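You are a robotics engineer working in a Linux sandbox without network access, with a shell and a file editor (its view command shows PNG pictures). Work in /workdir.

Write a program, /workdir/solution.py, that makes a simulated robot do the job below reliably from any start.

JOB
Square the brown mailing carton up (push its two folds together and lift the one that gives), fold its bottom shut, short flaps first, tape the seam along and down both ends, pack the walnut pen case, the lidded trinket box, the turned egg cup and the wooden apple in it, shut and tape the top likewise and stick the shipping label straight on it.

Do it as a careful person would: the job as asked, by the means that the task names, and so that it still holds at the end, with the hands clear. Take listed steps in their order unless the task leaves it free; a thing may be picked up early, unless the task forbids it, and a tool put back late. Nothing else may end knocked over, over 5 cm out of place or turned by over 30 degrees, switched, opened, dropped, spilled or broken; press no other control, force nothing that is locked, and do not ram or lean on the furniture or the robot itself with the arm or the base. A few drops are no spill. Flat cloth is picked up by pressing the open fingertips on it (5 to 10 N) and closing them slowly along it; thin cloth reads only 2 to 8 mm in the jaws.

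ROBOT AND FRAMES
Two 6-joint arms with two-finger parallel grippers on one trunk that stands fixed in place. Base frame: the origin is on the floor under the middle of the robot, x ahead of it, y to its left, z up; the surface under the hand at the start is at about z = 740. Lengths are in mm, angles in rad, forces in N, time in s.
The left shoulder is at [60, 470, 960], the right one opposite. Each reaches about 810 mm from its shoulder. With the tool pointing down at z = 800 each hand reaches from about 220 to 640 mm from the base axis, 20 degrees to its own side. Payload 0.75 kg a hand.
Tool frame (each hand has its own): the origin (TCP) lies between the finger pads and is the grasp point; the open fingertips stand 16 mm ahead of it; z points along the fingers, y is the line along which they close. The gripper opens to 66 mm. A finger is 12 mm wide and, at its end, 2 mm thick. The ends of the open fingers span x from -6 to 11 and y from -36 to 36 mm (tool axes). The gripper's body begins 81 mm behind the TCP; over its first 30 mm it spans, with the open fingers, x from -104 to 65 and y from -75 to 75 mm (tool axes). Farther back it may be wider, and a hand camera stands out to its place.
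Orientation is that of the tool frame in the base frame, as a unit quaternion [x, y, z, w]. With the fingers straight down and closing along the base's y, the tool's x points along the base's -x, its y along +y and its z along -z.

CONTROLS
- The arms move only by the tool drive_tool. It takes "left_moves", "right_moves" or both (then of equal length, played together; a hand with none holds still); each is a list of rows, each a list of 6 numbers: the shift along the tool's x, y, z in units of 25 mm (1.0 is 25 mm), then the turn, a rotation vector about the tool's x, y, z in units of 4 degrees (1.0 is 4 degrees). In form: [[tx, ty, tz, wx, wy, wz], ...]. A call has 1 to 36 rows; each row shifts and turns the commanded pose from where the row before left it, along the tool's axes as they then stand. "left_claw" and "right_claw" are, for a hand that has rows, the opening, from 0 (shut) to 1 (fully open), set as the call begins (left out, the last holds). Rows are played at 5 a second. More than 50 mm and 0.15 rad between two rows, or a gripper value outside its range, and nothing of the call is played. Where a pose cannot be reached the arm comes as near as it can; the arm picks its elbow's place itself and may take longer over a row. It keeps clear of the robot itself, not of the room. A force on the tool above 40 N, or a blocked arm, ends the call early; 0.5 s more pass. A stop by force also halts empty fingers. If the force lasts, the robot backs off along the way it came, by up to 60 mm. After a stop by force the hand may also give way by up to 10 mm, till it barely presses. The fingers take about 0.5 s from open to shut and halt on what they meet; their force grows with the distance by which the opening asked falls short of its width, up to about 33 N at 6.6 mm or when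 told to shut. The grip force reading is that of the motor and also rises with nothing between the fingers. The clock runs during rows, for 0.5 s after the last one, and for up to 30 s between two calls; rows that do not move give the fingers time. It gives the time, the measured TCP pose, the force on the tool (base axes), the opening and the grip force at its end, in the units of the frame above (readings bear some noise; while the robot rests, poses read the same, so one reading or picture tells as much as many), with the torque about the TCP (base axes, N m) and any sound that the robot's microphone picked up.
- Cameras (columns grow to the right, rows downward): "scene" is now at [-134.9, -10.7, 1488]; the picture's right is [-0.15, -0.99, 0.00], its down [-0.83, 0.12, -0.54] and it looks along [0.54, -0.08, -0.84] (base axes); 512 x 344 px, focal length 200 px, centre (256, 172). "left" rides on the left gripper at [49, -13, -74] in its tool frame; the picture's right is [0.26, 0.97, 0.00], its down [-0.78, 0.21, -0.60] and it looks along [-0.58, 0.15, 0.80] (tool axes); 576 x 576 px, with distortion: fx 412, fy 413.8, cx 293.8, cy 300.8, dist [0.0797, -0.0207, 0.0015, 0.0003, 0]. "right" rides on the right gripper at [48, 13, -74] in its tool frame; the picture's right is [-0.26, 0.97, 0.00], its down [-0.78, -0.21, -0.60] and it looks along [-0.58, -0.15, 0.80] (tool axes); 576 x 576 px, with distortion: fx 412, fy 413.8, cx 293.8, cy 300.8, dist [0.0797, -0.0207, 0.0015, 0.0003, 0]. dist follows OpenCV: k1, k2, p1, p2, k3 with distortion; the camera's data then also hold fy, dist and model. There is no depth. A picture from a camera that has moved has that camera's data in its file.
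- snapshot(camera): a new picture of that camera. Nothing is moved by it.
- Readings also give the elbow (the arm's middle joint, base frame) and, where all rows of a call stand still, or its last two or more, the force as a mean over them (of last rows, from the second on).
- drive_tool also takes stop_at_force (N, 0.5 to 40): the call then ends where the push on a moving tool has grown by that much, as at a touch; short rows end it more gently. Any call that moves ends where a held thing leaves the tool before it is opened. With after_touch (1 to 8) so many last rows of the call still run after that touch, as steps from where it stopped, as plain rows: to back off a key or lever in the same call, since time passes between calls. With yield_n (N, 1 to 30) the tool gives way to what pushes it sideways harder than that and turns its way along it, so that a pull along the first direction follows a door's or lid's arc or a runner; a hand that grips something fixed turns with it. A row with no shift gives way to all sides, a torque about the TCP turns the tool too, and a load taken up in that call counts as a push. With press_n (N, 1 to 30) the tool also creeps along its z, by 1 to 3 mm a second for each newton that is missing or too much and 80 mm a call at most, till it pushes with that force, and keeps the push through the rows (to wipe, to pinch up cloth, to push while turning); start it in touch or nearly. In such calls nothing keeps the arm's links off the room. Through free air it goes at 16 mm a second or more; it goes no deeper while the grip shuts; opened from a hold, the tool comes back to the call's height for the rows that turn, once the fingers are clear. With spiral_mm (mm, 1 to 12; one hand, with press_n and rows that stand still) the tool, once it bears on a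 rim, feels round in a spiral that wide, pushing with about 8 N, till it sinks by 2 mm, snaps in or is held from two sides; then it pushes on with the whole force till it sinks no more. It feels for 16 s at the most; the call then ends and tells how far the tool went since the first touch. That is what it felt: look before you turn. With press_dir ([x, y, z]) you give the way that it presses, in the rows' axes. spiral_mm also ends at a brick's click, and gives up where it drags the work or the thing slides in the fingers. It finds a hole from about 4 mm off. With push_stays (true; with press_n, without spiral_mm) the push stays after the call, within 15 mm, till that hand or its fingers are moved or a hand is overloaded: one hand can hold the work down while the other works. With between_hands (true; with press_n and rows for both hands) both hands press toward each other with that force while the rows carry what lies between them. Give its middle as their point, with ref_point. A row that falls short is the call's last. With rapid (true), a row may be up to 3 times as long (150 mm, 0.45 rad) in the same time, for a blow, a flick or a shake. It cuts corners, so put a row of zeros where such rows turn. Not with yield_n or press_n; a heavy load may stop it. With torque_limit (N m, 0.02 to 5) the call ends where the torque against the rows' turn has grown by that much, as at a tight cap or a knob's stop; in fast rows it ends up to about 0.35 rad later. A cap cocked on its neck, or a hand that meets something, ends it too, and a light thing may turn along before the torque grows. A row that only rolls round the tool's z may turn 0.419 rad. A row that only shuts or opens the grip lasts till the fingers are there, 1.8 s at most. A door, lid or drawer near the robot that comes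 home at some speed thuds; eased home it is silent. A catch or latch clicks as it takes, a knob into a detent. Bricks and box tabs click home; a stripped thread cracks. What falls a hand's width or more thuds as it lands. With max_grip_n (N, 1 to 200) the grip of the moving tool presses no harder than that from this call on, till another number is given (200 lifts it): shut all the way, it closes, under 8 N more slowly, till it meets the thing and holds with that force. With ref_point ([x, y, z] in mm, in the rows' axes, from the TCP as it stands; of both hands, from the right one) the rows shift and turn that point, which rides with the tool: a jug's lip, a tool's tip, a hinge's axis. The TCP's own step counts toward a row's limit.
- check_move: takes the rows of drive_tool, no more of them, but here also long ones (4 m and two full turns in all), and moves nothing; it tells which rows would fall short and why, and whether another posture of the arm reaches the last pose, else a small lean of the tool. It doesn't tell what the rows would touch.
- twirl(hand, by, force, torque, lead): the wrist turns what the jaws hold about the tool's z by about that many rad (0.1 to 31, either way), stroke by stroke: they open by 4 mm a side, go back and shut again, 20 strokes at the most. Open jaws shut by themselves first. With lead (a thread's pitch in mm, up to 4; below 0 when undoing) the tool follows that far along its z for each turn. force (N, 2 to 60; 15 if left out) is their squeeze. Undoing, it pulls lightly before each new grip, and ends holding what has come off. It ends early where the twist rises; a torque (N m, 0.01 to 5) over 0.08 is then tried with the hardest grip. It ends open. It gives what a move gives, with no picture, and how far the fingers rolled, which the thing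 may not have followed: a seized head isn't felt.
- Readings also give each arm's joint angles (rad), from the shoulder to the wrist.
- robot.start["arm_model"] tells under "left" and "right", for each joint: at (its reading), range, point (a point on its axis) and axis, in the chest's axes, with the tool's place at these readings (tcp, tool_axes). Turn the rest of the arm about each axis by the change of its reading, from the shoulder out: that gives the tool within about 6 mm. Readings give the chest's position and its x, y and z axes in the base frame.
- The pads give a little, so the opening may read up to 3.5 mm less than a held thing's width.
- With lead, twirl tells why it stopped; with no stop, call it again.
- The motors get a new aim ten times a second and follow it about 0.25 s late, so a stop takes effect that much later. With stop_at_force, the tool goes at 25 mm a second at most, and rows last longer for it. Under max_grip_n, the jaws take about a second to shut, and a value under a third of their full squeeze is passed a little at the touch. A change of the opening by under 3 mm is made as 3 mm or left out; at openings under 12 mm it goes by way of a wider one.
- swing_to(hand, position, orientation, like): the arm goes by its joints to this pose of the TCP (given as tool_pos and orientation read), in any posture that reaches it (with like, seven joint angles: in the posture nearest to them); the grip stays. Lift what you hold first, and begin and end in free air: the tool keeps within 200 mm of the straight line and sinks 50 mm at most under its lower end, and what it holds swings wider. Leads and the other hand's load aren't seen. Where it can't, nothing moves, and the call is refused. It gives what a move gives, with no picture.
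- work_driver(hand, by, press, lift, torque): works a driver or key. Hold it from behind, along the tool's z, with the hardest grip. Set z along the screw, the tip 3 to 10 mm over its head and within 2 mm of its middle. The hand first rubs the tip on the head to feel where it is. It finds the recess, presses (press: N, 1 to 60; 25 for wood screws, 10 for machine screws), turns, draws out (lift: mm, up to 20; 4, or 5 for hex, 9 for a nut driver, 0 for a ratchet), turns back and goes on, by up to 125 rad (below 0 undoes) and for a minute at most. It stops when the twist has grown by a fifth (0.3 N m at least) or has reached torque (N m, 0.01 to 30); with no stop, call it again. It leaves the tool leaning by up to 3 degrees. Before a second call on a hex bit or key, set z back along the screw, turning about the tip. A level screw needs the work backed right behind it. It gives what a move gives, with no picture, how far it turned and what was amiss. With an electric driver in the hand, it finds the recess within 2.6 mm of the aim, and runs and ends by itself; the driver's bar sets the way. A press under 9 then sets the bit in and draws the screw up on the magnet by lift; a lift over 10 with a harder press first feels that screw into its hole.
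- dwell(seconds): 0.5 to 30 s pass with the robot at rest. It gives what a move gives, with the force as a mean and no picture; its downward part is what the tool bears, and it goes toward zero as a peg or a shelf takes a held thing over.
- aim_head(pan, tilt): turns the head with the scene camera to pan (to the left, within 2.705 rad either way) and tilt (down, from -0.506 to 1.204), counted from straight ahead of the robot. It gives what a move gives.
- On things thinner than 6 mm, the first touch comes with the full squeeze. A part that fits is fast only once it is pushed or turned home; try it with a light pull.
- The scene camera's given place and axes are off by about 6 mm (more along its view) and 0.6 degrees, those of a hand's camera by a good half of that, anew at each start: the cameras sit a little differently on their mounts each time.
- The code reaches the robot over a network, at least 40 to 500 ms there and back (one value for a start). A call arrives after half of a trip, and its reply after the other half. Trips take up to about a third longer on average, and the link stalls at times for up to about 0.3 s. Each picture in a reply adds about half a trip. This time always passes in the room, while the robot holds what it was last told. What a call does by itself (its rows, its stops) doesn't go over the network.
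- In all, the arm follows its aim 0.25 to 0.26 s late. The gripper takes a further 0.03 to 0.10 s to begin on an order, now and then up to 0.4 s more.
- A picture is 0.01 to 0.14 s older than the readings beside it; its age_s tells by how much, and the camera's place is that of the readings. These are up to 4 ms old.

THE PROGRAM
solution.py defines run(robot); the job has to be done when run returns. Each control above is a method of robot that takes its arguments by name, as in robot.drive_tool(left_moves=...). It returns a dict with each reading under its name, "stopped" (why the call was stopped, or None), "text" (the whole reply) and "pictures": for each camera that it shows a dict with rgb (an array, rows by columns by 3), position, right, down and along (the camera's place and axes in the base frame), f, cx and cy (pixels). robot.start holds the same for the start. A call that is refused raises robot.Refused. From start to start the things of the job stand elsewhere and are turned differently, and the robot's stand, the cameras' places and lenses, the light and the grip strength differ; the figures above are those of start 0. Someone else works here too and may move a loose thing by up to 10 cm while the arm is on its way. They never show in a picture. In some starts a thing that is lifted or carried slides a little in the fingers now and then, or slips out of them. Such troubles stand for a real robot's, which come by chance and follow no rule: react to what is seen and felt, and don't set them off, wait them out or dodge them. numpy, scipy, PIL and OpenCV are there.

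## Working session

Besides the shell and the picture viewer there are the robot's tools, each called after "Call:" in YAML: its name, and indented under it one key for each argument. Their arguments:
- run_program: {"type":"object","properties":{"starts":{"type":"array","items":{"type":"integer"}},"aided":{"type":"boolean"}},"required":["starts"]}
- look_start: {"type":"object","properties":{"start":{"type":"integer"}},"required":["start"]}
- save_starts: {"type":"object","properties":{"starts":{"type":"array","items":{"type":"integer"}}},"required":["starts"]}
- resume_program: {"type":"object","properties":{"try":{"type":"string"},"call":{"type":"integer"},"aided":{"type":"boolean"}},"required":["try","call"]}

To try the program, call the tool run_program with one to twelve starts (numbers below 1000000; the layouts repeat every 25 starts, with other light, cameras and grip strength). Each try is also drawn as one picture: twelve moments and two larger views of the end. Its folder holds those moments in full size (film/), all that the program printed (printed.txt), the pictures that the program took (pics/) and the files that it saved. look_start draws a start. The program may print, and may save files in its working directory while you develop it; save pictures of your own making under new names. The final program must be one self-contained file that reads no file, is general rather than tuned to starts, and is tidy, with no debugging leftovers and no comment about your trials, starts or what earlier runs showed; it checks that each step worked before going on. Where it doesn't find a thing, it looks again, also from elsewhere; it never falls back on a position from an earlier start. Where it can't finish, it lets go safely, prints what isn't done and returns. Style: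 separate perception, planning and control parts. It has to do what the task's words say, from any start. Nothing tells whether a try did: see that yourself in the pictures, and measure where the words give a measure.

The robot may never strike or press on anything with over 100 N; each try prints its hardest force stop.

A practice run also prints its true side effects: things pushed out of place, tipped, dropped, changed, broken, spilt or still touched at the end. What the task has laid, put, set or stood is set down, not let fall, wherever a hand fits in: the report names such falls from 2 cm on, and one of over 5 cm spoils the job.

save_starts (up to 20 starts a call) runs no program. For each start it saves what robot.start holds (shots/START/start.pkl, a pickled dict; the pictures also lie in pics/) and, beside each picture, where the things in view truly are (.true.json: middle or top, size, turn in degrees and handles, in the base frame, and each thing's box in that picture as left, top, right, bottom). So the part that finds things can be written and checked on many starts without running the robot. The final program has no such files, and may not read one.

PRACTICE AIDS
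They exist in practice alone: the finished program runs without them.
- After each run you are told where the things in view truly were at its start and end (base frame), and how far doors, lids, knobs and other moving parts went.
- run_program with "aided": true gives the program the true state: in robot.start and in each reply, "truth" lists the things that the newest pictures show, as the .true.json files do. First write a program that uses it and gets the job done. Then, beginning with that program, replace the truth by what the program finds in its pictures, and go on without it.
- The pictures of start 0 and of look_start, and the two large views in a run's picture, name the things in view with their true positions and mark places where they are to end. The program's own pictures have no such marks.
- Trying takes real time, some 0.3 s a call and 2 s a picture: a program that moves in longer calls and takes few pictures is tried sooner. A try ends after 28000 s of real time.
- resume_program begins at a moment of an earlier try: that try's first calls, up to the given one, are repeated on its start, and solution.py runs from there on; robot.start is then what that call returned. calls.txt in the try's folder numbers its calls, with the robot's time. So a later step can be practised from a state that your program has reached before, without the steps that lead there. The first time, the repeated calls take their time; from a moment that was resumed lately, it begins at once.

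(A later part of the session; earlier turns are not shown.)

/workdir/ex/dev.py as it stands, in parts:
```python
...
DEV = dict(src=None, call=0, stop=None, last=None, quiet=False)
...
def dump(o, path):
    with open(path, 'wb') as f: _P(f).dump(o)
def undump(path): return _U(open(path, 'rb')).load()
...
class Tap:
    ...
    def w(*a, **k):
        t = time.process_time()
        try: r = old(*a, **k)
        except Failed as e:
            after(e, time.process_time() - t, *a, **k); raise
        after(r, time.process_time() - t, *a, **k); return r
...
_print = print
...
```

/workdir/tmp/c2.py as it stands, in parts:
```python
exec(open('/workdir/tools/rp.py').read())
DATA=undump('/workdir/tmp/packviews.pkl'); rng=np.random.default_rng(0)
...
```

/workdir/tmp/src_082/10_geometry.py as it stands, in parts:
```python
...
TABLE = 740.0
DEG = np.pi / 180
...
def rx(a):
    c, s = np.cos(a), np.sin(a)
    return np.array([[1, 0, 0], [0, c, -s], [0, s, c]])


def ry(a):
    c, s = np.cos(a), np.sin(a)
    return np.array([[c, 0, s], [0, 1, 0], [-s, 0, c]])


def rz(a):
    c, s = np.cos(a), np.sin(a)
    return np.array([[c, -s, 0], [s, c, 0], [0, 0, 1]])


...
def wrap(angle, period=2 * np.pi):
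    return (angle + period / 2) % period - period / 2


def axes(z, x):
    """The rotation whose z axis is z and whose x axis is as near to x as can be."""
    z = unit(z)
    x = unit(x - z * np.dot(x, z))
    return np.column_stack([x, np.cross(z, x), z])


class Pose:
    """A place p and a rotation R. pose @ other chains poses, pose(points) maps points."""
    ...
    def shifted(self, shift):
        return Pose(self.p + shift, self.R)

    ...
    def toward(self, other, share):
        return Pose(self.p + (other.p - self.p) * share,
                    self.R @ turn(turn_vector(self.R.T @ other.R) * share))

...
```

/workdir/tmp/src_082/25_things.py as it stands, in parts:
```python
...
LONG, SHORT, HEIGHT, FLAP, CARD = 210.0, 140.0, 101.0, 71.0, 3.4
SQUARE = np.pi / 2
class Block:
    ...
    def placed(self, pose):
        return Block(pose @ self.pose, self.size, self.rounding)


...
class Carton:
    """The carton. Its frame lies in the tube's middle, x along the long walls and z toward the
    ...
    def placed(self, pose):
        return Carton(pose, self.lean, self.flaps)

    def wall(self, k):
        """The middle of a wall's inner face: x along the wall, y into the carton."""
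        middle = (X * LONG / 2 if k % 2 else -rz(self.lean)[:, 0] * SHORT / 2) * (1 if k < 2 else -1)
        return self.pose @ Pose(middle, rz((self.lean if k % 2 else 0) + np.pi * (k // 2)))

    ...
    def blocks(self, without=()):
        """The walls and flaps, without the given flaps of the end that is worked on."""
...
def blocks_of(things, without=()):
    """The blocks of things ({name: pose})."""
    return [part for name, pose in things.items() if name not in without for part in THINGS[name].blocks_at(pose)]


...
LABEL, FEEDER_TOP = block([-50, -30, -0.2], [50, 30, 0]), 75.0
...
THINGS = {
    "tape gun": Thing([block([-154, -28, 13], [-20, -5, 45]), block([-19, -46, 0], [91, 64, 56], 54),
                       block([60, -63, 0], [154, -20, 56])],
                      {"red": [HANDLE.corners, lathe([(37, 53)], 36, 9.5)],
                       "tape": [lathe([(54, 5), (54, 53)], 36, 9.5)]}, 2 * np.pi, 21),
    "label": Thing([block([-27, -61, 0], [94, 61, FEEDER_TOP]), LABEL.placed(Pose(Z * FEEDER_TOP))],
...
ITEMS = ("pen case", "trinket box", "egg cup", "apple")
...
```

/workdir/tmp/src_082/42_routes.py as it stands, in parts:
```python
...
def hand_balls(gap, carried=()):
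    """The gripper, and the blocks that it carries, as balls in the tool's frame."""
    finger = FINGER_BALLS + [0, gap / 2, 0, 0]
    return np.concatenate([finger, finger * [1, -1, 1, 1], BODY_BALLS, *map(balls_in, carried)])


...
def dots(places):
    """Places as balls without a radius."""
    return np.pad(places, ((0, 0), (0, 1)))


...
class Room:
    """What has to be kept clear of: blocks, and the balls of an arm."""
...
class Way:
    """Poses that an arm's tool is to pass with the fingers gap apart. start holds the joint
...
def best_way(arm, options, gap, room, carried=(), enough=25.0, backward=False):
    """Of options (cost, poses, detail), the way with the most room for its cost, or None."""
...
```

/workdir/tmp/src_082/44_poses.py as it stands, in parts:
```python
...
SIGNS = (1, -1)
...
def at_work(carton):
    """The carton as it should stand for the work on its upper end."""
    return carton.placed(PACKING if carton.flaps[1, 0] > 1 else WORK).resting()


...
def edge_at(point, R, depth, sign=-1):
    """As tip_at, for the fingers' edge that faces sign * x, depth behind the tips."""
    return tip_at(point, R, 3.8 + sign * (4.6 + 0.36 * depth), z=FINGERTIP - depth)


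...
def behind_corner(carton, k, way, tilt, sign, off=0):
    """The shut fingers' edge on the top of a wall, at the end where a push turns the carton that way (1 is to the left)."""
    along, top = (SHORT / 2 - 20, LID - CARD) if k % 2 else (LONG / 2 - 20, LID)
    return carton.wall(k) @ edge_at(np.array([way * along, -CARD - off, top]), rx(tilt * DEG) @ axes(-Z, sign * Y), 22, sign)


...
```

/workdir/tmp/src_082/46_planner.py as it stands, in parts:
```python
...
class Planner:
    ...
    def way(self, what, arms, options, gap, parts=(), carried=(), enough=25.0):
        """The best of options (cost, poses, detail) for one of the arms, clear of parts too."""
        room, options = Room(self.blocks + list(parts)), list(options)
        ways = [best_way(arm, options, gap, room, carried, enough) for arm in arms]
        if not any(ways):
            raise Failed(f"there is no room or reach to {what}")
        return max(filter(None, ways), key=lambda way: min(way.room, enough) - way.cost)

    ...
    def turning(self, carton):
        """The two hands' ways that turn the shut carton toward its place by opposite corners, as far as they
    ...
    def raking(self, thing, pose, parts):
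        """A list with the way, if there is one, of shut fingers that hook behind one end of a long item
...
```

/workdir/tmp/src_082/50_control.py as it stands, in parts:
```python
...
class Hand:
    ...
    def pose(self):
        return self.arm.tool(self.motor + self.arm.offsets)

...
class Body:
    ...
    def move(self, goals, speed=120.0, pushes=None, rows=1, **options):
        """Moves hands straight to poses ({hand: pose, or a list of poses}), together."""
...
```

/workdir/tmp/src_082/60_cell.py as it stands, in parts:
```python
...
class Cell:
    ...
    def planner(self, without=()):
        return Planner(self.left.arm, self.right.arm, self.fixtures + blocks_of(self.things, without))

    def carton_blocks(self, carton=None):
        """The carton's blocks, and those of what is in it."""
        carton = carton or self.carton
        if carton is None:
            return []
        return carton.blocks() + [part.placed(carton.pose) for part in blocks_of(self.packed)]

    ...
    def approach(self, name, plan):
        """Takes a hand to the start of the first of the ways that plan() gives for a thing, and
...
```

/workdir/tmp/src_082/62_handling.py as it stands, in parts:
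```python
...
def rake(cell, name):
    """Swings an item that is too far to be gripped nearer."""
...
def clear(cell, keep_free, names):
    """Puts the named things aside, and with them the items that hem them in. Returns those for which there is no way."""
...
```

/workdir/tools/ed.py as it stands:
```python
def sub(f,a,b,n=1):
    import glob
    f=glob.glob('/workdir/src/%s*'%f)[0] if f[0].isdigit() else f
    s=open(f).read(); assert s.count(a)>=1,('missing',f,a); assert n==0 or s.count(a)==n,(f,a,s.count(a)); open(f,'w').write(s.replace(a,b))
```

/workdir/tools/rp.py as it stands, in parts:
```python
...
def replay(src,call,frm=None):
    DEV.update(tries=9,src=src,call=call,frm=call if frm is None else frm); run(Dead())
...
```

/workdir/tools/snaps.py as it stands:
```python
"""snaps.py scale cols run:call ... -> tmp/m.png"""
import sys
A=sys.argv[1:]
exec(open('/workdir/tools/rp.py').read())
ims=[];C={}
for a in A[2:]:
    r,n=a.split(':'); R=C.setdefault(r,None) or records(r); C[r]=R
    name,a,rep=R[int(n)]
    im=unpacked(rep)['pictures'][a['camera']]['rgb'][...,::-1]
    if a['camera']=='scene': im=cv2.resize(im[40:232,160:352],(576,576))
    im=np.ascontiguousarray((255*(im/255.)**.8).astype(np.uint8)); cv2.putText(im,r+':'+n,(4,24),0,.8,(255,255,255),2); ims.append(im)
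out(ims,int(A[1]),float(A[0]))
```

```bash
cd /workdir && W=220 tools/mv.sh 082_94 476 503 | cut -c1-220; cat tools/rp.py | head -40; grep -n "def best_way" -A48 src/42_routes.py; grep -n "def behind_corner" -A12 src/44_poses.py
```

```text
476 along_seam:2911| l [371 15 927] lag [-1 0 -0] F [-4 2 17] push [-0 -0 -18] gap 39
477 roll:2867| r [421 -135 927] lag [-0 0 -1] F [2 1 3] push [1 2 -9] gap 21
478 TEXT heard: rip
478 roll:2867| r [418 -133 927] lag [1 0 -1] F [0 -1 5] push [2 2 -9] gap 21
479 roll:2867| r [411 -125 927] lag [-1 2 -1] F [0 -3 3] push [2 3 -9] gap 21
480 TEXT heard: rip
480 roll:2867| r [389 -100 926] lag [-0 -0 0] F [0 -2 3] push [2 3 -9] gap 21
481 TEXT heard: rip
481 roll:2867| r [366 -78 926] lag [0 0 0] F [0 -2 4] push [2 3 -9] gap 21
482 TEXT heard: rip
482 roll:2867| r [346 -55 926] lag [-1 1 0] F [0 -4 4] push [2 3 -9] gap 21
483 TEXT heard: rip
483 roll:2867| r [324 -31 925] lag [-1 -0 0] F [0 -3 3] push [2 3 -9] gap 22
484 TEXT heard: rip
484 roll:2867| r [300 -5 923] lag [-1 1 2] F [1 -3 3] push [2 3 -9] gap 22
485 roll:2867| r [291 4 922] lag [0 -1 3] F [-1 -4 0] push [1 3 -5] gap 22
486 roll:2867| r [286 9 922] lag [1 -1 3] F [1 -3 0] push [1 3 -5] gap 22
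487 roll:2867| r [276 16 910] lag [6 -3 15] F [0 -4 -5] push [1 2 -5] gap 21
488 ease:2874| r [279 18 904] lag [-1 -1 2] F [0 -3 -2] push [2 2 0] gap 22
489 roll:2867| r [278 17 907] lag [1 -2 2] F [0 2 -2] push [1 1 0] gap 22
490 roll:2867| r [278 17 907] lag [1 -2 -0] F [-4 2 -2] push [2 -1 1] gap 22
491 roll:2867| r [279 16 902] lag [-2 1 -1] F [-1 -2 -3] push [3 -3 1] gap 22
492 roll:2867| r [280 14 896] lag [-2 2 -2] F [-3 4 -2] push [3 -3 0] gap 22
493 roll:2867| r [281 14 892] lag [-3 2 0] F [-3 0 -2] push [4 -4 0] gap 22
494 roll:2867| r [283 13 888] lag [-5 4 0] F [-3 0 -1] push [5 -5 0] gap 23
495 roll:2867| r [283 11 884] lag [-5 5 0] F [-4 1 -2] push [4 -6 0] gap 23
496 roll:2867| r [285 11 888] lag [-6 5 1] F [-4 1 -2] push [4 -6 1] gap 23
497 roll:2867| r [291 4 898] lag [-13 12 -2] F [-1 6 -6] push [1 -3 1] gap 23
498 roll:2867| r [293 3 891] lag [-15 13 -0] F [-1 5 -6] push [1 -3 0] gap 23
499 roll:2867| r [291 2 885] lag [-13 14 1] F [0 4 -6] push [0 -4 0] gap 23
500 roll:2867| r [291 3 881] lag [-12 13 2] F [-1 6 -7] push [0 -4 1] gap 23
501 roll:2867| r [290 4 880] lag [-12 12 1] F [-2 5 -5] push [-0 -4 2] gap 23
502 TEXT heard: snap
502 roll:2867| r [290 2 896] lag [-11 14 -5] F [0 -3 -3] push [0 -6 2] gap 23
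503 cut:2948| r [246 47 870] lag [-0 3 5] F [1 5 -6] gap 23
"""offline replay: exec this, then replay(run, call[, frm]) -> JOB, VIEWS{n: view}, STATE{n: (things, carton)}. old=True uses the run's own code"""
import glob,os,sys,copy
os.makedirs('/workdir/tmp/rp',exist_ok=True); os.chdir('/workdir/tmp/rp'); sys.path.append('/workdir/tools'); from mont import mont
SRC=os.environ.get('OLD')
exec(compile(open(glob.glob('/workdir/runs/%03d_*/solution.py'%int(SRC.split('_')[0]))[0]).read().split('\nDEV.update')[0] if SRC else ''.join(open(f).read() for f in sorted(glob.glob('/workdir/src/*.py'))+['/workdir/ex/dev.py']),'/workdir/solution.py','exec'))
VIEWS,STATE={},{}
def _v(r,t,e,*a): VIEWS[TAP.n]=r; STATE[TAP.n]=(dict(JOB.cell.things),copy.deepcopy(JOB.cell.carton),dict(TAP.T)) if 'JOB' in globals() else None
wrap_(Eyes,'view',_v)
class Dead:
    class Refused(Exception): pass
    def __getattr__(s,k): raise Ended
def replay(src,call,frm=None):
    DEV.update(tries=9,src=src,call=call,frm=call if frm is None else frm); run(Dead())
def draw(view,solids=(),col=(0,255,0),im=None,hidden=True,crop=None,z=None):
    z=z or (1 if view.hand else 3)
    if im is None:
        im=(255*(view.rgb[...,::-1]/255.)**.7).astype(np.uint8).copy()
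        if hidden: im[view.hidden>0,2]=np.minimum(im[view.hidden>0,2].astype(int)+40,255)
        im=cv2.resize(im,None,fx=z,fy=z,interpolation=cv2.INTER_CUBIC)
    for s in solids:
        if np.min((s-view.pose.p)@view.pose.R[:,2])>20: cv2.polylines(im,[cv2.convexHull((((view.project(thickened(s))+.5)*z-.5)*8).astype(np.int32))],True,col,1,cv2.LINE_AA,3)
    return im
def around(im,view,p,r,z=None):
    z=z or (1 if view.hand else 3); u,v=(view.project(p)*z).astype(int); im=cv2.copyMakeBorder(im,r,r,r,r,0); return im[v:v+2*r,u:u+2*r]
def out(ims,cols=3,scale=1): mont(ims,'/workdir/tmp/m.png',cols,scale)
173:def best_way(arm, options, gap, room, carried=(), enough=25.0, backward=False):
174-    """Of options (cost, poses, detail), the way with the most room for its cost, or None."""
175-    best, top, balls = None, -np.inf, hand_balls(gap, carried)
176-    for cost, poses, detail in options:
177-        if enough - cost > top:
178-            way = Way(arm, poses, gap, balls, room, cost, detail, backward)
179-            if way.room > 0 and min(way.room, enough) - cost > top:
180-                best, top = way, min(way.room, enough) - cost
181-    return best
105:def behind_corner(carton, k, way, tilt, sign, off=0):
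106-    """The shut fingers' edge on the top of a wall, at the end where a push turns the carton that way (1 is to the left)."""
107-    along, top = (SHORT / 2 - 20, LID - CARD) if k % 2 else (LONG / 2 - 20, LID)
108-    return carton.wall(k) @ edge_at(np.array([way * along, -CARD - off, top]), rx(tilt * DEG) @ axes(-Z, sign * Y), 22, sign)
109-
110-
111-def carry_path(carton, goal, lifts):
112-    """The carton's poses on its way to goal, its lowest corner lifts above the table meanwhile."""
113-    corners = carton.placed(Pose()).boxes().reshape(-1, 3)
114-    between = [carton.pose.toward(goal.pose, share) for share in np.linspace(0, 1, len(lifts))]
115-    return ([carton.pose] + [pose.shifted(Z * (TABLE + lift - pose(corners)[:, 2].min()))
116-                             for pose, lift in zip(between, lifts)] + [goal.pose])
117-
```

```bash
cd /workdir && python3 tools/snaps.py 0.9 3 82_94:563 82_94:527 82_94:565 2>&1 | tail -2; grep -n 'snap' runs/082_start94/log.txt | awk -F: '$2+0>=520 && $2+0<=566' | cut -c1-60
```

```text
699:523 snap scene lbf=90
700:524 snap left lbf=90
701:525 snap right lbf=90
704:527 snap left bbf=90 btf=0 bw=90 fbf=90 ftf=2 lbf=90 ltf
707:530 snap right bbf=90 bw=90 fbf=90 ftf=2 lbf=90 rbf=90 r
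712:534 snap scene lbf=90
714:535 snap scene lbf=90
715:536 snap left lbf=90
716:537 snap right lbf=90
743:563 snap scene 
744:564 snap left 
745:565 snap right 
```

```bash
cd /workdir && cat > tmp/t1.py <<'E'
exec(open('/workdir/tools/rp.py').read())
DEV['quiet']=True
replay('82_94',565)
cell=JOB.cell; c=cell.carton; pl=cell.planner()
_print(c.pose.p,c.pose.yaw/DEG,{k:v.p for k,v in cell.things.items()})
import pickle; dump(JOB,'/workdir/tmp/j94.pkl')
self=pl; carton=c
room, home = Room(self.blocks), at_work(carton).pose
def clearance(points): return room.clearance(dots([[x, y, TABLE + FEEDER_TOP] for x, y, _ in points]))
middle = max((home.p - [x, y, 0] for x in (0, 8, 16, 24) for y in (0, 12, 24)), key=lambda p: min(clearance([p]), 142) - 0.1 * np.linalg.norm(p - home.p))
turn_left = wrap(home.yaw - carton.pose.yaw); _print(middle,turn_left/DEG)
for most, first in itertools.product((95, 70, 45, 25), range(4)):
    by = np.clip(turn_left, -most * DEG, most * DEG); ways=[]
    track = [carton.placed(carton.pose.toward(Pose(middle, rz(by) @ carton.pose.R), share)) for share in np.linspace(0, 1, 8)]
    stages = [(track[0], 10), *[(each, 0) for each in track[1:]], (track[-1], 10)]
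    o=[]
    for arm, k in ((self.left, first), (self.right, (first + 2) % 4)):
        options = []
        for tilt, sign in itertools.product((0, 15, -15), SIGNS):
            poses = [behind_corner(each, k, np.sign(by), tilt, sign, off) for each, off in stages]
            options.append((0.1 * abs(tilt), [poses[0].shifted(45 * Z)] + poses + [poses[-1].shifted(45 * Z)], track[-1]))
        ws=[Way(arm,p,0,hand_balls(0),room,cc,d) for cc,p,d in options]
        o.append((arm.name,options[0][1][1].p[:2].round(),options[0][1][-2].p[:2].round(),[round(w.room) if np.isfinite(w.room) else None for w in ws]))
        ways.append(best_way(arm, options, 0, room, enough=15))
    _print(most,first,o, all(ways) and min(map(ball_gap, ways[0].balls, ways[1].balls)))
E
python3 tmp/t1.py 2>&1 | tail -22 | cut -c1-250; sed -n 135,172p src/42_routes.py
```

```text
failed at call 531
Trouble with the step 'tape the bottom': there is no room or reach to turn the carton.
failed at call 565
ended at call 565
[359.9 -79.2 861.8] -155.49548978594117 {'label': array([644.3, 172. , 740. ]), 'pen case': array([ 670.7, -148.4,  740. ]), 'egg cup': array([500.4, 129.1, 740. ]), 'trinket box': array([ 398.8, -467.1,  740. ]), 'apple': array([ 598.7, -423.3,  740
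[366.  -75.  861.8] 107.49548978594115
95 0 [('left', array([241., -24.]), array([ 321., -198.]), [-1000, -1000, -1000, -1000, -1000, -1000]), ('right', array([ 479., -135.]), array([411.,  48.]), [-1000, -1000, -1000, -1000, -1000, -1])] False
95 1 [('left', array([ 258., -181.]), array([ 476., -168.]), [-1000, -1000, -1000, -1000, -1000, -1000]), ('right', array([462.,  22.]), array([256.,  18.]), [-1000, -1000, -1000, -1000, -1000, -1000])] False
95 2 [('left', array([ 479., -135.]), array([411.,  48.]), [-1000, -1000, -1000, -1000, -1000, -1000]), ('right', array([241., -24.]), array([ 321., -198.]), [48, 60, 60, 60, 38, 60])] False
95 3 [('left', array([462.,  22.]), array([256.,  18.]), [-1000, -1000, -1000, -1000, -1000, -1000]), ('right', array([ 258., -181.]), array([ 476., -168.]), [-21, 60, -1000, 60, -1000, 60])] False
70 0 [('left', array([241., -24.]), array([ 273., -168.]), [-1000, -1000, -1000, -1000, -1000, -1000]), ('right', array([ 479., -135.]), array([459.,  18.]), [-1000, -1000, -1000, -1000, -1000, -1000])] False
70 1 [('left', array([ 258., -181.]), array([ 426., -205.]), [-1000, -1000, -1000, -1000, -1000, -1000]), ('right', array([462.,  22.]), array([306.,  55.]), [-1000, -1000, -1000, -1000, -1000, -1000])] False
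70 2 [('left', array([ 479., -135.]), array([459.,  18.]), [-1000, -1000, -1000, -1000, -1000, -1000]), ('right', array([241., -24.]), array([ 273., -168.]), [60, 60, 60, 60, 60, 60])] False
70 3 [('left', array([462.,  22.]), array([306.,  55.]), [-1000, -1000, -1000, -1000, -1000, -1000]), ('right', array([ 258., -181.]), array([ 426., -205.]), [-21, 60, -1000, 60, -1000, 60])] False
45 0 [('left', array([241., -24.]), array([ 243., -120.]), [-1000, -1000, -1000, -1000, -1000, -1000]), ('right', array([ 479., -135.]), array([489., -30.]), [-1000, -1000, -1000, -1000, -1000, -1000])] False
45 1 [('left', array([ 258., -181.]), array([ 366., -219.]), [-1000, -1000, -1000, -1000, -1000, -1000]), ('right', array([462.,  22.]), array([366.,  69.]), [-1000, -1000, -1000, -1000, -1000, -1000])] False
45 2 [('left', array([ 479., -135.]), array([489., -30.]), [-1000, -1000, -1000, -1000, -1000, -1000]), ('right', array([241., -24.]), array([ 243., -120.]), [60, 60, 60, 60, 60, 60])] False
45 3 [('left', array([462.,  22.]), array([366.,  69.]), [-1000, -1000, -1000, -1000, -1000, -1000]), ('right', array([ 258., -181.]), array([ 366., -219.]), [-21, 60, -1000, 60, -1000, 60])] False
25 0 [('left', array([241., -24.]), array([235., -75.]), [-5, -1000, -2, 57, -1000, -1000]), ('right', array([ 479., -135.]), array([497., -75.]), [-1000, -1000, -1000, -1000, -1000, -1000])] False
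25 1 [('left', array([ 258., -181.]), array([ 317., -210.]), [-1000, -1000, -1000, -1000, -1000, -1000]), ('right', array([462.,  22.]), array([415.,  60.]), [-1000, -1000, -1000, -1000, -1000, -1000])] False
25 2 [('left', array([ 479., -135.]), array([497., -75.]), [-1000, -1000, -1000, -1000, -1000, -1000]), ('right', array([241., -24.]), array([235., -75.]), [60, 60, 60, 60, 60, 60])] False
25 3 [('left', array([462.,  22.]), array([415.,  60.]), [-1000, -1000, -1000, -1000, -1000, -1000]), ('right', array([ 258., -181.]), array([ 317., -210.]), [-21, 60, -1000, 60, -1000, 60])] False

class Way:
    """Poses that an arm's tool is to pass with the fingers gap apart. start holds the joint
    angles for the first one; the wrist is bent backward only if need be, or if that is asked for.
    room is the least distance (mm) on the way from an obstacle, from the end of the arm's reach,
    or between the gripper's body and the table."""

    def __init__(self, arm, poses, gap, balls, room, cost=0.0, detail=None, backward=False):
        self.arm, self.poses, self.gap, self.cost, self.detail = arm, poses, gap, cost, detail
        self.start, self.room, self.balls, chosen = None, -1000.0, [], None
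        first = arm.joints(poses[0])
        for penalty in () if first is None else (0,) if backward else (0, 12):
            path = [other_wrist(first) if penalty or backward else first]
            while len(path) < len(poses) and path[-1] is not None:
                path.append(arm.joints(poses[len(path)], path[-1]))
            if path[-1] is None:
                return
            if len(path) < 2 or np.abs(np.diff(path, axis=0)).max() < 1.3:
                spare = min(200 * min(min(arm.spare(q), abs(q[4]) - 0.15) for q in path), 60)
                if min(spare, 25) - penalty > min(self.room, 25):
                    chosen, self.start, self.room = path, path[0], spare
            if self.room > 13:
                break
        if self.room > 0:
            self.balls = [arm_balls(arm, q, balls) for q in chosen]
            body = np.concatenate([each[FINGERS:FINGERS + len(BODY_BALLS)] for each in self.balls])
            self.room = min(self.room, room.clearance(np.concatenate(self.balls)),
                            np.min(body[:, 2] - body[:, 3]) - TABLE)

    def __getitem__(self, index):
        return self.poses[index]

    @property
    def merit(self):
        """A measure by which to compare ways; those with the wrist bent backward lose a little."""
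        return min(self.room, 15) - self.cost - 4 * (self.start[4] < 0)
```

```bash
cd /workdir && grep -n "def edge_at" -B12 -A12 src/44_poses.py | head -60; grep -n "def joints" -A42 src/20_arm.py; grep -n "RANGE\|LIMIT" src/20_arm.py | head -4
cat > tmp/t2.py <<'E'
exec(open('/workdir/tools/rp.py').read())
DEV['quiet']=True
JOB=undump('/workdir/tmp/j94.pkl') if False else None
class T: n=0
TAP=T()
JOB=undump('/workdir/tmp/j94.pkl'); cell=JOB.cell; c=cell.carton; pl=cell.planner()
for z,nm in ((861.8,'on flaps'),(792,'shut')):
    o=[]
    for yaw in range(-30,310,10):
        k=Carton(Pose([362,-77,z],rz(yaw*DEG)@(c.pose.R@rz(0) if False else rz(-c.pose.yaw)@c.pose.R)),SQUARE,c.flaps.copy())
        if z<800: k.flaps[:]=SQUARE
        try: w=pl.turning(k); o.append('%d:%d'%(yaw,round(wrap(w[0].detail.pose.yaw-k.pose.yaw)/DEG)))
        except Failed: o.append('%d:XX'%yaw)
    _print(nm,' '.join(o))
E
time python3 tmp/t2.py 2>&1 | tail -5
```

```text
32-
33-
34-def slot(carton, name):
35-    """An item's place in the carton, as a list of goals (cost, pose)."""
36-    return [(0, carton.pose @ Pose(np.add(SLOTS[name], FLOOR * Z)))]
37-
38-
39-def tip_at(point, R, x=3.8, y=0.0, z=FINGERTIP):
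40-    """The tool pose with orientation R whose spot (x, y, z) lies at point."""
41-    return Pose(point - R @ [x, y, z], R)
42-
43-
44:def edge_at(point, R, depth, sign=-1):
45-    """As tip_at, for the fingers' edge that faces sign * x, depth behind the tips."""
46-    return tip_at(point, R, 3.8 + sign * (4.6 + 0.36 * depth), z=FINGERTIP - depth)
47-
48-
49-def swung(place, by):
50-    """The flat carton's place once it has been turned by its right end."""
51-    return place.turned(by * Z, place(45 * X))
52-
53-
54-def stop_pose(place, lean, out=2, height=2):
55-    """The shut fingers on the table, as a stop for the left fold. They tilt away as the wall rises."""
56-    R = place.R @ ry(-np.interp(lean, [45, 76], [30, 44]) * DEG) @ axes(-Z, -Y)
61:    def joints(self, pose, near=None):
62-        """Joint angles for a tool pose (None if too far), nearest to the given ones."""
63-        s = self.side
64-        wrist = pose.p - WRIST_TO_TCP * pose.R[:, 2] - self.shoulder
65-        out, upper = np.hypot(wrist[0], wrist[1]), np.linalg.norm(UPPER_ARM)
66-        cosine = (wrist @ wrist - upper ** 2 - FOREARM ** 2) / (2 * upper * FOREARM)
67-        if abs(cosine) > 1:
68-            return None
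69-        bend, crook = np.arccos(cosine), np.arctan2(UPPER_ARM[0], UPPER_ARM[2])
70-        waist = np.arctan2(wrist[1], wrist[0])
71-        lift = (np.arctan2(out, wrist[2]) - crook
72-                - np.arctan2(FOREARM * np.sin(bend), upper + FOREARM * cosine))
73-        M = (rz(waist) @ ry(lift + bend + crook - np.pi / 2)).T @ pose.R @ TOOL_AXES.T
74-        q = np.array([s * waist, lift, bend + crook, s * np.arctan2(M[1, 0], -M[2, 0]),
75-                      np.arccos(np.clip(M[0, 0], -1, 1)), s * np.arctan2(M[0, 1], M[0, 2])])
76-        return q if near is None else min(q, other_wrist(q), key=lambda q: np.abs(q - near)[3:].sum())
77-
78-    def may_reach(self, point):
79-        return np.linalg.norm(point - self.shoulder) < 800
80-
81-    def spare(self, q):
82-        """How far the joints are from their limits and from the stretched arm."""
83-        if q is None:
84-            return -1.0
85-        motor = q - self.offsets
86-        return min(np.min(motor - JOINT_RANGE[:, 0]), np.min(JOINT_RANGE[:, 1] - motor),
87-                   (motor[2] - 0.35) / 2)
88-
89-    def torques(self, q, force, point):
90-        """Joint torques (N m) that go with a force at a point."""
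91-        _, points, directions = self.chain(q)
92-        return np.sum(np.cross(point - points, force) * directions, axis=1) / 1000
93-
94-    def stiffness(self, q, point):
95-        """The matrix that gives the force (N) that shifts a point on the tool (mm)."""
96-        _, points, directions = self.chain(q)
97-        J = np.cross(directions, point - points)
98-        return np.linalg.inv(J.T @ (J / JOINT_STIFFNESS[:, None]) / 1000)
99-
100-    def friction_lag(self, q, sense):
101-        """By how much the joints rest off their command after moving in the given sense."""
102-        tool, points, _ = self.chain(q)
103-        outward = rz(self.side * q[0])[:, 0]
6:JOINT_RANGE = np.array([[-3.054, 3.054], [-1.815, 1.221], [0.25, 2.85],
86:        return min(np.min(motor - JOINT_RANGE[:, 0]), np.min(JOINT_RANGE[:, 1] - motor),
on flaps -30:-18 -20:-28 -10:-38 0:-48 10:-58 20:-68 30:-25 40:-25 50:-45 60:-45 70:-70 80:-70 90:-70 100:-95 110:-95 120:-95 130:-95 140:-95 150:-70 160:45 170:45 180:25 190:25 200:XX 210:XX 220:92 230:82 240:72 250:62 260:52 270:42 280:32 290:22 300:12
shut -30:-18 -20:-28 -10:-38 0:-48 10:-58 20:-68 30:-78 40:-25 50:-45 60:-45 70:-70 80:-70 90:-70 100:-95 110:-95 120:-95 130:-95 140:-95 150:-95 160:45 170:45 180:25 190:25 200:25 210:95 220:92 230:82 240:72 250:62 260:52 270:42 280:32 290:22 300:12
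real	0m8.754s
user	0m8.560s
sys	0m0.060s
```

```bash
cd /workdir && cat > tmp/e1.py <<'E'
import sys; sys.path.append('/workdir/tools')
from ed import sub
sub('44','''def behind_corner(carton, k, way, tilt, sign, off=0):
    """The shut fingers' edge on the top of a wall, at the end where a push turns the carton that way (1 is to the left)."""
''','''def behind_corner(carton, k, way, tilt, lean, sign, off=0):
    """The shut fingers' edge on the top of a wall, at the end where a push turns the carton that way (1 is to
    the left). They tilt across the wall and lean along it."""
''')
sub('44','''    return carton.wall(k) @ edge_at(np.array([way * along, -CARD - off, top]), rx(tilt * DEG) @ axes(-Z, sign * Y), 22, sign)''',
'''    R = ry(lean * DEG) @ rx(tilt * DEG) @ axes(-Z, sign * Y)
    return carton.wall(k) @ edge_at(np.array([way * along, -CARD - off, top]), R, 22, sign)''')
sub('46','''                for tilt, sign in itertools.product((0, 15, -15), SIGNS):
                    poses = [behind_corner(each, k, np.sign(by), tilt, sign, off) for each, off in stages]
                    options.append((0.1 * abs(tilt), [poses[0].shifted(45 * Z)] + poses + [poses[-1].shifted(45 * Z)], track[-1]))
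''','''                for lean, tilt, sign in itertools.product((0, 20, -20), (0, 15, -15), SIGNS):
                    poses = [behind_corner(each, k, np.sign(by), tilt, lean, sign, off) for each, off in stages]
                    options.append((0.1 * abs(tilt) + 0.4 * abs(lean),
                                    [poses[0].shifted(45 * Z)] + poses + [poses[-1].shifted(45 * Z)], track[-1]))
''')
E
python3 tmp/e1.py; time python3 tmp/t2.py 2>&1 | tail -5
```

```text
on flaps -30:-18 -20:-28 -10:-38 0:-48 10:-58 20:-68 30:-78 40:-88 50:-45 60:-45 70:-70 80:-70 90:-70 100:-95 110:-95 120:-95 130:-95 140:-95 150:95 160:95 170:45 180:95 190:95 200:95 210:95 220:92 230:82 240:72 250:62 260:52 270:42 280:32 290:22 300:12
shut -30:-18 -20:-28 -10:-38 0:-48 10:-58 20:-68 30:-78 40:-88 50:-95 60:-95 70:-70 80:-70 90:-70 100:-95 110:-95 120:-95 130:-95 140:-95 150:-95 160:95 170:95 180:95 190:95 200:95 210:95 220:92 230:82 240:72 250:62 260:52 270:42 280:32 290:22 300:12
real	0m21.497s
user	0m21.139s
sys	0m0.052s
```

```bash
cd /workdir && cat > tmp/e1.py <<'E'
import sys; sys.path.append('/workdir/tools')
from ed import sub
sub('46','''    def raking(self, thing, pose, parts):
        """A list with the way, if there is one, of shut fingers that hook behind one end of a long item
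        and swing it nearer. Its detail holds the item's poses on the way."""
''','''    def raking(self, thing, pose, parts, loose=()):
        """A list with the way, if there is one, of shut fingers that hook behind one end of a long item
        and swing it nearer. The item may nudge the loose blocks. The way's detail holds its poses."""
''')
sub('46','''        room, options = Room(self.blocks + parts), []
        for each, end, angle in''','''        fixed, room, options = Room(self.blocks + parts), Room([*self.blocks, *parts, *loose]), []
        for each, end, angle in''')
sub('46','''            if gain > angle and room.clearance(dots(np.concatenate([on(thing.skin) for on in track[1:]]))) > 4:
''','''            swept = dots(np.concatenate([on(thing.skin) for on in track[1:]]))
            nudge = max(4 - room.clearance(swept), 0) if gain > angle and fixed.clearance(swept) > 4 else np.inf
            if nudge < 18:
''')
sub('46','''options.append((0.5 * tilt + 0.1 * abs(skew) - 0.1 * gain, poses, track))''','''options.append((0.5 * tilt + 0.1 * abs(skew) - 0.1 * gain + nudge, poses, track))''')
sub('62','''    """Swings an item that is too far to be gripped nearer."""
    body = cell.body
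    ready = cell.approach(name, lambda: cell.planner([name]).raking(THINGS[name], cell.things[name], cell.carton_blocks()))
    if not ready:
        return
''','''    """Swings an item that is too far to be gripped nearer. False if that can't be done."""
    body, others = cell.body, {each: pose for each, pose in cell.things.items() if each in ITEMS and each != name}
    ready = cell.approach(name, lambda: cell.planner(ITEMS).raking(THINGS[name], cell.things[name], cell.carton_blocks(),
                                                                   blocks_of(others)))
    if not ready:
        return False
''')
sub('62','''    body.move({hand: way[-1]}, 60, pushes={hand: 0 * Z})


def take_gun''','''    body.move({hand: way[-1]}, 60, pushes={hand: 0 * Z})
    return True


def take_gun''')
sub('62','''        if clear(cell, keep_free, others):
            return None
        if thing.symmetry and not others:
            rake(cell, name)
    return None''','''        if len(clear(cell, keep_free, others)) == len(others) and not (thing.symmetry and rake(cell, name)):
            return None
    return None''')
E
python3 tmp/e1.py; cat src/60_cell.py
```

```text
# ======================================================================================
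# The job: keeping track of the scene and getting about in it
# ======================================================================================


class Cell:
    """The robot, and what it knows of the table and the things on it."""

    def __init__(self, robot):
        self.body = Body(robot)
        self.eyes = Eyes(self.body)
        self.left, self.right = self.body.left, self.body.right
        self.fixtures, self.table = STAND + [UNSEEN], None
        self.gun_home = self.gun_place = None    # where the tape gun lay at first, and where it is kept
        self.things, self.packed = {}, {}        # poses on the table, and in the carton's frame
        self.fallen = set()                      # the items that have slipped out of the fingers
        self.carton = self.label = None          # label: its pose once it is on the carton

    def planner(self, without=()):
        return Planner(self.left.arm, self.right.arm, self.fixtures + blocks_of(self.things, without))

    def carton_blocks(self, carton=None):
        """The carton's blocks, and those of what is in it."""
        carton = carton or self.carton
        if carton is None:
            return []
        return carton.blocks() + [part.placed(carton.pose) for part in blocks_of(self.packed)]

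    # ---- getting about

    def other(self, hand):
        return self.left if hand is self.right else self.right

    def go(self, hand, q, gap=None):
        """Takes a hand to joint angles q, clear of everything, and opens it to gap."""
        room = Room([TABLE_TOP] + self.fixtures + blocks_of(self.things) + self.carton_blocks(),
                    self.other(hand).balls(self.other(hand).carried))
        balls = hand_balls(hand.gap if gap is None else gap, hand.carried)
        self.body.travel(hand, plan_route(hand.arm, balls, hand.q, q, room, hand.held), gap=gap)

    def begin(self, way):
        """Takes a hand to the start of its way, and returns that hand."""
        hand = self.body.hands[way.arm.name]
        self.go(hand, way.start, None if hand.held else way.gap)
        self.body.settle(hand, within=3)
        return hand

    def alone(self, way):
        """As begin, with the other hand out of the way."""
        self.park(self.other(self.body.hands[way.arm.name]))
        return self.begin(way)

    def free_hands(self):
        return [hand for hand in (self.left, self.right) if not hand.held and not hand.push.any()]

    def parked(self):
        return [hand for hand in (self.left, self.right) if np.abs(hand.q - PARKED[hand.name]).max() < 0.2]

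    def park(self, *hands):
        """Takes the given hands, or both, out of the way, unless they hold or press something."""
        for hand in hands or (self.left, self.right):
            if hand in self.free_hands() and hand not in self.parked():
                self.go(hand, PARKED[hand.name])
                if hand.gap < 45:
                    self.body.claw(FULL_GAP, hand)

    # ---- seeing

    def calibrate(self):
        """Finds the flat carton and measures the cameras and the arms against it."""
        body, eyes, arms = self.body, self.eyes, {name: hand.arm for name, hand in self.body.hands.items()}
        body.follow({hand: joint_path(hand.arm, [hand.q, PARKED[name]]) for name, hand in body.hands.items()},
                    dict.fromkeys(body.hands.values(), FULL_GAP))
        for pan, tilt in ((-0.25, 0.9), (-0.6, 0.9), (0.2, 0.9)):
            body.aim_head(pan, tilt)
            flat = find_on_table(eyes.view(), {"card": list(FLAT_BOXES)}, np.pi, facing=-SQUARE)
            if flat:
                break
        else:
            raise Failed("the flat carton isn't to be seen")
        outlines, fingertips = [], []
        for name, hand in body.hands.items():
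            views, hand.arm.errors = [], np.zeros(12)
            for q in in_turn(hand.q, calibration_postures(hand.arm, flat(FLAT_MIDDLE))):
                self.go(hand, q)
                views.append(eyes.view(hand))
            self.park(hand)
            eyes.gains[name] = colour_gains(views, flat)
            for view in views:
                view.balance(eyes.gains[name])
            outlines += filter(None, [lock_on(view, flat(FLAT_BOXES)) for view in views])
            fingertips.append(Fingertips(views))
        if min(sum(outline.view.hand == name for outline in outlines) for name in HANDS) < 4:
            raise Failed("the hands' cameras don't show the flat carton well")
        flat, misses = calibrate(arms, outlines, fingertips, flat)
        if max(misses[:len(outlines)]) > 2.5:
            raise Failed("the pictures of the flat carton don't agree")
        body.aim_head(-0.25, 0.9)
        eyes.head_error = Pose()
        head = eyes.view()
        eyes.gains["scene"] = colour_gains([head], flat)
        head.balance(eyes.gains["scene"])
        eyes.head_error = head_error(head, flat)
        self.carton, self.table = lying_carton(flat, FLAT_LEAN), find_table(head)

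    def solids(self, without=()):
        """What may hide a thing or be taken for it: the carton and the other things."""
        carton = [] if self.carton is None or "carton" in without else list(self.carton.boxes())
        held = {hand.held[0]: hand.pose @ hand.held[1] for hand in (self.left, self.right) if hand.held}
        return carton + [points for name, pose in {**self.things, **held}.items() if name not in without
                         for solids in placed_looks(THINGS[name].looks, pose).values() for points in solids]

    def sight(self, name, view, anywhere=False):
        """Notes where the view shows a thing, near its known place or anywhere. False if nowhere."""
        thing, guess = THINGS[name], None if anywhere else self.things[name]
        pose = find_on_table(view, thing.looks, thing.symmetry, guess and on_table(*guess.p[:2], guess.yaw), self.solids([name]))
        if not pose and name in self.fallen:
            pose = find_on_card(view, thing, guess, self.solids([name, "carton"]))
            pose = pose if pose and self.carton.covers(pose.p) else None
        if pose:
            self.things[name] = pose
        return bool(pose)

    def look_at(self, hands, target, distance, directions):
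        """A view of target from the camera of one of the hands, or None if none gets there."""
        way = self.planner().viewing([hand.arm for hand in hands], target, distance, directions, self.carton_blocks())
        busy = [hand for hand in (self.left, self.right) if hand not in self.free_hands()]
        if way and all(ball_gap(way.balls[0], hand.balls(hand.carried)) > 25 for hand in busy):
            return self.eyes.view(self.alone(way))
        return None

    def seek(self, names):
        """Finds things with the head's camera, and failing that with those of the hands."""
        head = self.eyes.view()
        missing = [name for name in list(names) if not (name in self.things and self.sight(name, head))]
        if missing:
            self.park()
            head = self.eyes.view()
            missing = [name for name in missing if not self.sight(name, head, True)]
        known = [self.things[name].p + step for name in missing if name in self.things
                 for step in 90 * np.array([0 * X, Y, -Y, -X, X])]
        for spot in known + [on_table(x, y).p for x in (600, 440, 300) for y in (100, -80, -260, -440, -620)]:
            if missing and cv2.pointPolygonTest(self.table, tuple(spot[:2]), True) > -60:
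                directions = [Z + 0.3 * unit((spot - self.carton.pose.p) * [1, 1, 0]), Z, Z - 0.4 * X, Z - X]
                view = self.look_at(self.free_hands(), spot, 380, directions)
                missing = [name for name in missing if not (view and self.sight(name, view, True))]
        if missing:
            raise Failed(f"the {missing[0]} isn't to be seen")

    def approach(self, name, plan):
        """Takes a hand to the start of the first of the ways that plan() gives for a thing, and
        plans anew by what its camera shows there, or on the way. Returns the hand and the ways, or None."""
        sure = False
        for attempt in range(6):
            ways = plan()
            if not ways:
                return None
            first, before = ways[0], self.things[name]
            if not sure and (attempt % 2 or not faces(first, before(THINGS[name].skin))):
                directions = [Z + k * unit(first.arm.shoulder - before.p) for k in (0.5, 1, 2, 4)]
                first = self.planner().viewing([first.arm], before.p, 270, directions, self.carton_blocks()) or first
            hand = self.alone(first)
            if sure:
                return hand, ways
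            sure = self.sight(name, self.eyes.view(hand)) and self.things[name].apart(before)[0] < 18
            if not sure:
                self.park(hand)
                self.seek([name])
        raise Failed(f"the {name} isn't where it seems to be")

    def close_in(self, hand, name, pose, near):
        """Brings a hand's fingers round a thing. From near before it, it looks whether that is still there,
        and follows it if it is a little off."""
        before = self.things[name]
        self.body.move({hand: pose.backed(near)})
        self.body.settle(hand)
        view = self.eyes.view(hand)
        if (np.any(np.array(self.things[name].apart(before)) > [14, 7 * DEG]) if self.sight(name, view)
                else is_gone(view, placed_looks(THINGS[name].looks, before))):
            raise Failed(f"the {name} has been moved")
        shift = (self.things[name].p - before.p) * [1, 1, 0]
        if np.linalg.norm(shift) > 6:
            pose = pose.shifted(shift)
            self.body.move({hand: pose.backed(near)}, 60)
        self.body.arrive(hand, pose, 45)

    def has_slid(self, hand, by):
        """Whether what a hand holds is seen to have shifted by that much anywhere; that is noted."""
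        name, before = hand.held
        views = [self.eyes.view(each) for each in (None, self.other(hand))]
        now = fit_held(views, THINGS[name].looks, hand.pose, before, self.solids([name])) or before
        slid = np.abs(now(THINGS[name].skin) - before(THINGS[name].skin)).max() > by
        if slid:
            hand.held = name, now
        return slid

    def track(self, *hands, flaps=(), slack=16.0, shapes=()):
        """Notes where the head, the parked hands and the given ones see the carton, and the angles of the given
        flaps. It is looked for within slack of where it should be, then farther off and in other shapes."""
        views = [self.eyes.view(hand) for hand in (None, *hands, *self.parked())]
        others = self.solids(["carton"])
        carton = fit_carton(views, self.carton, others, flaps, slack)
        if carton is None:
            guess = find_carton(views[0], [self.carton, *shapes], others)
            carton = guess and fit_carton(views, guess, others, flaps, slack)
        if carton is None:
            raise Failed("the carton isn't as it should be")
        self.carton = carton
        return carton
```

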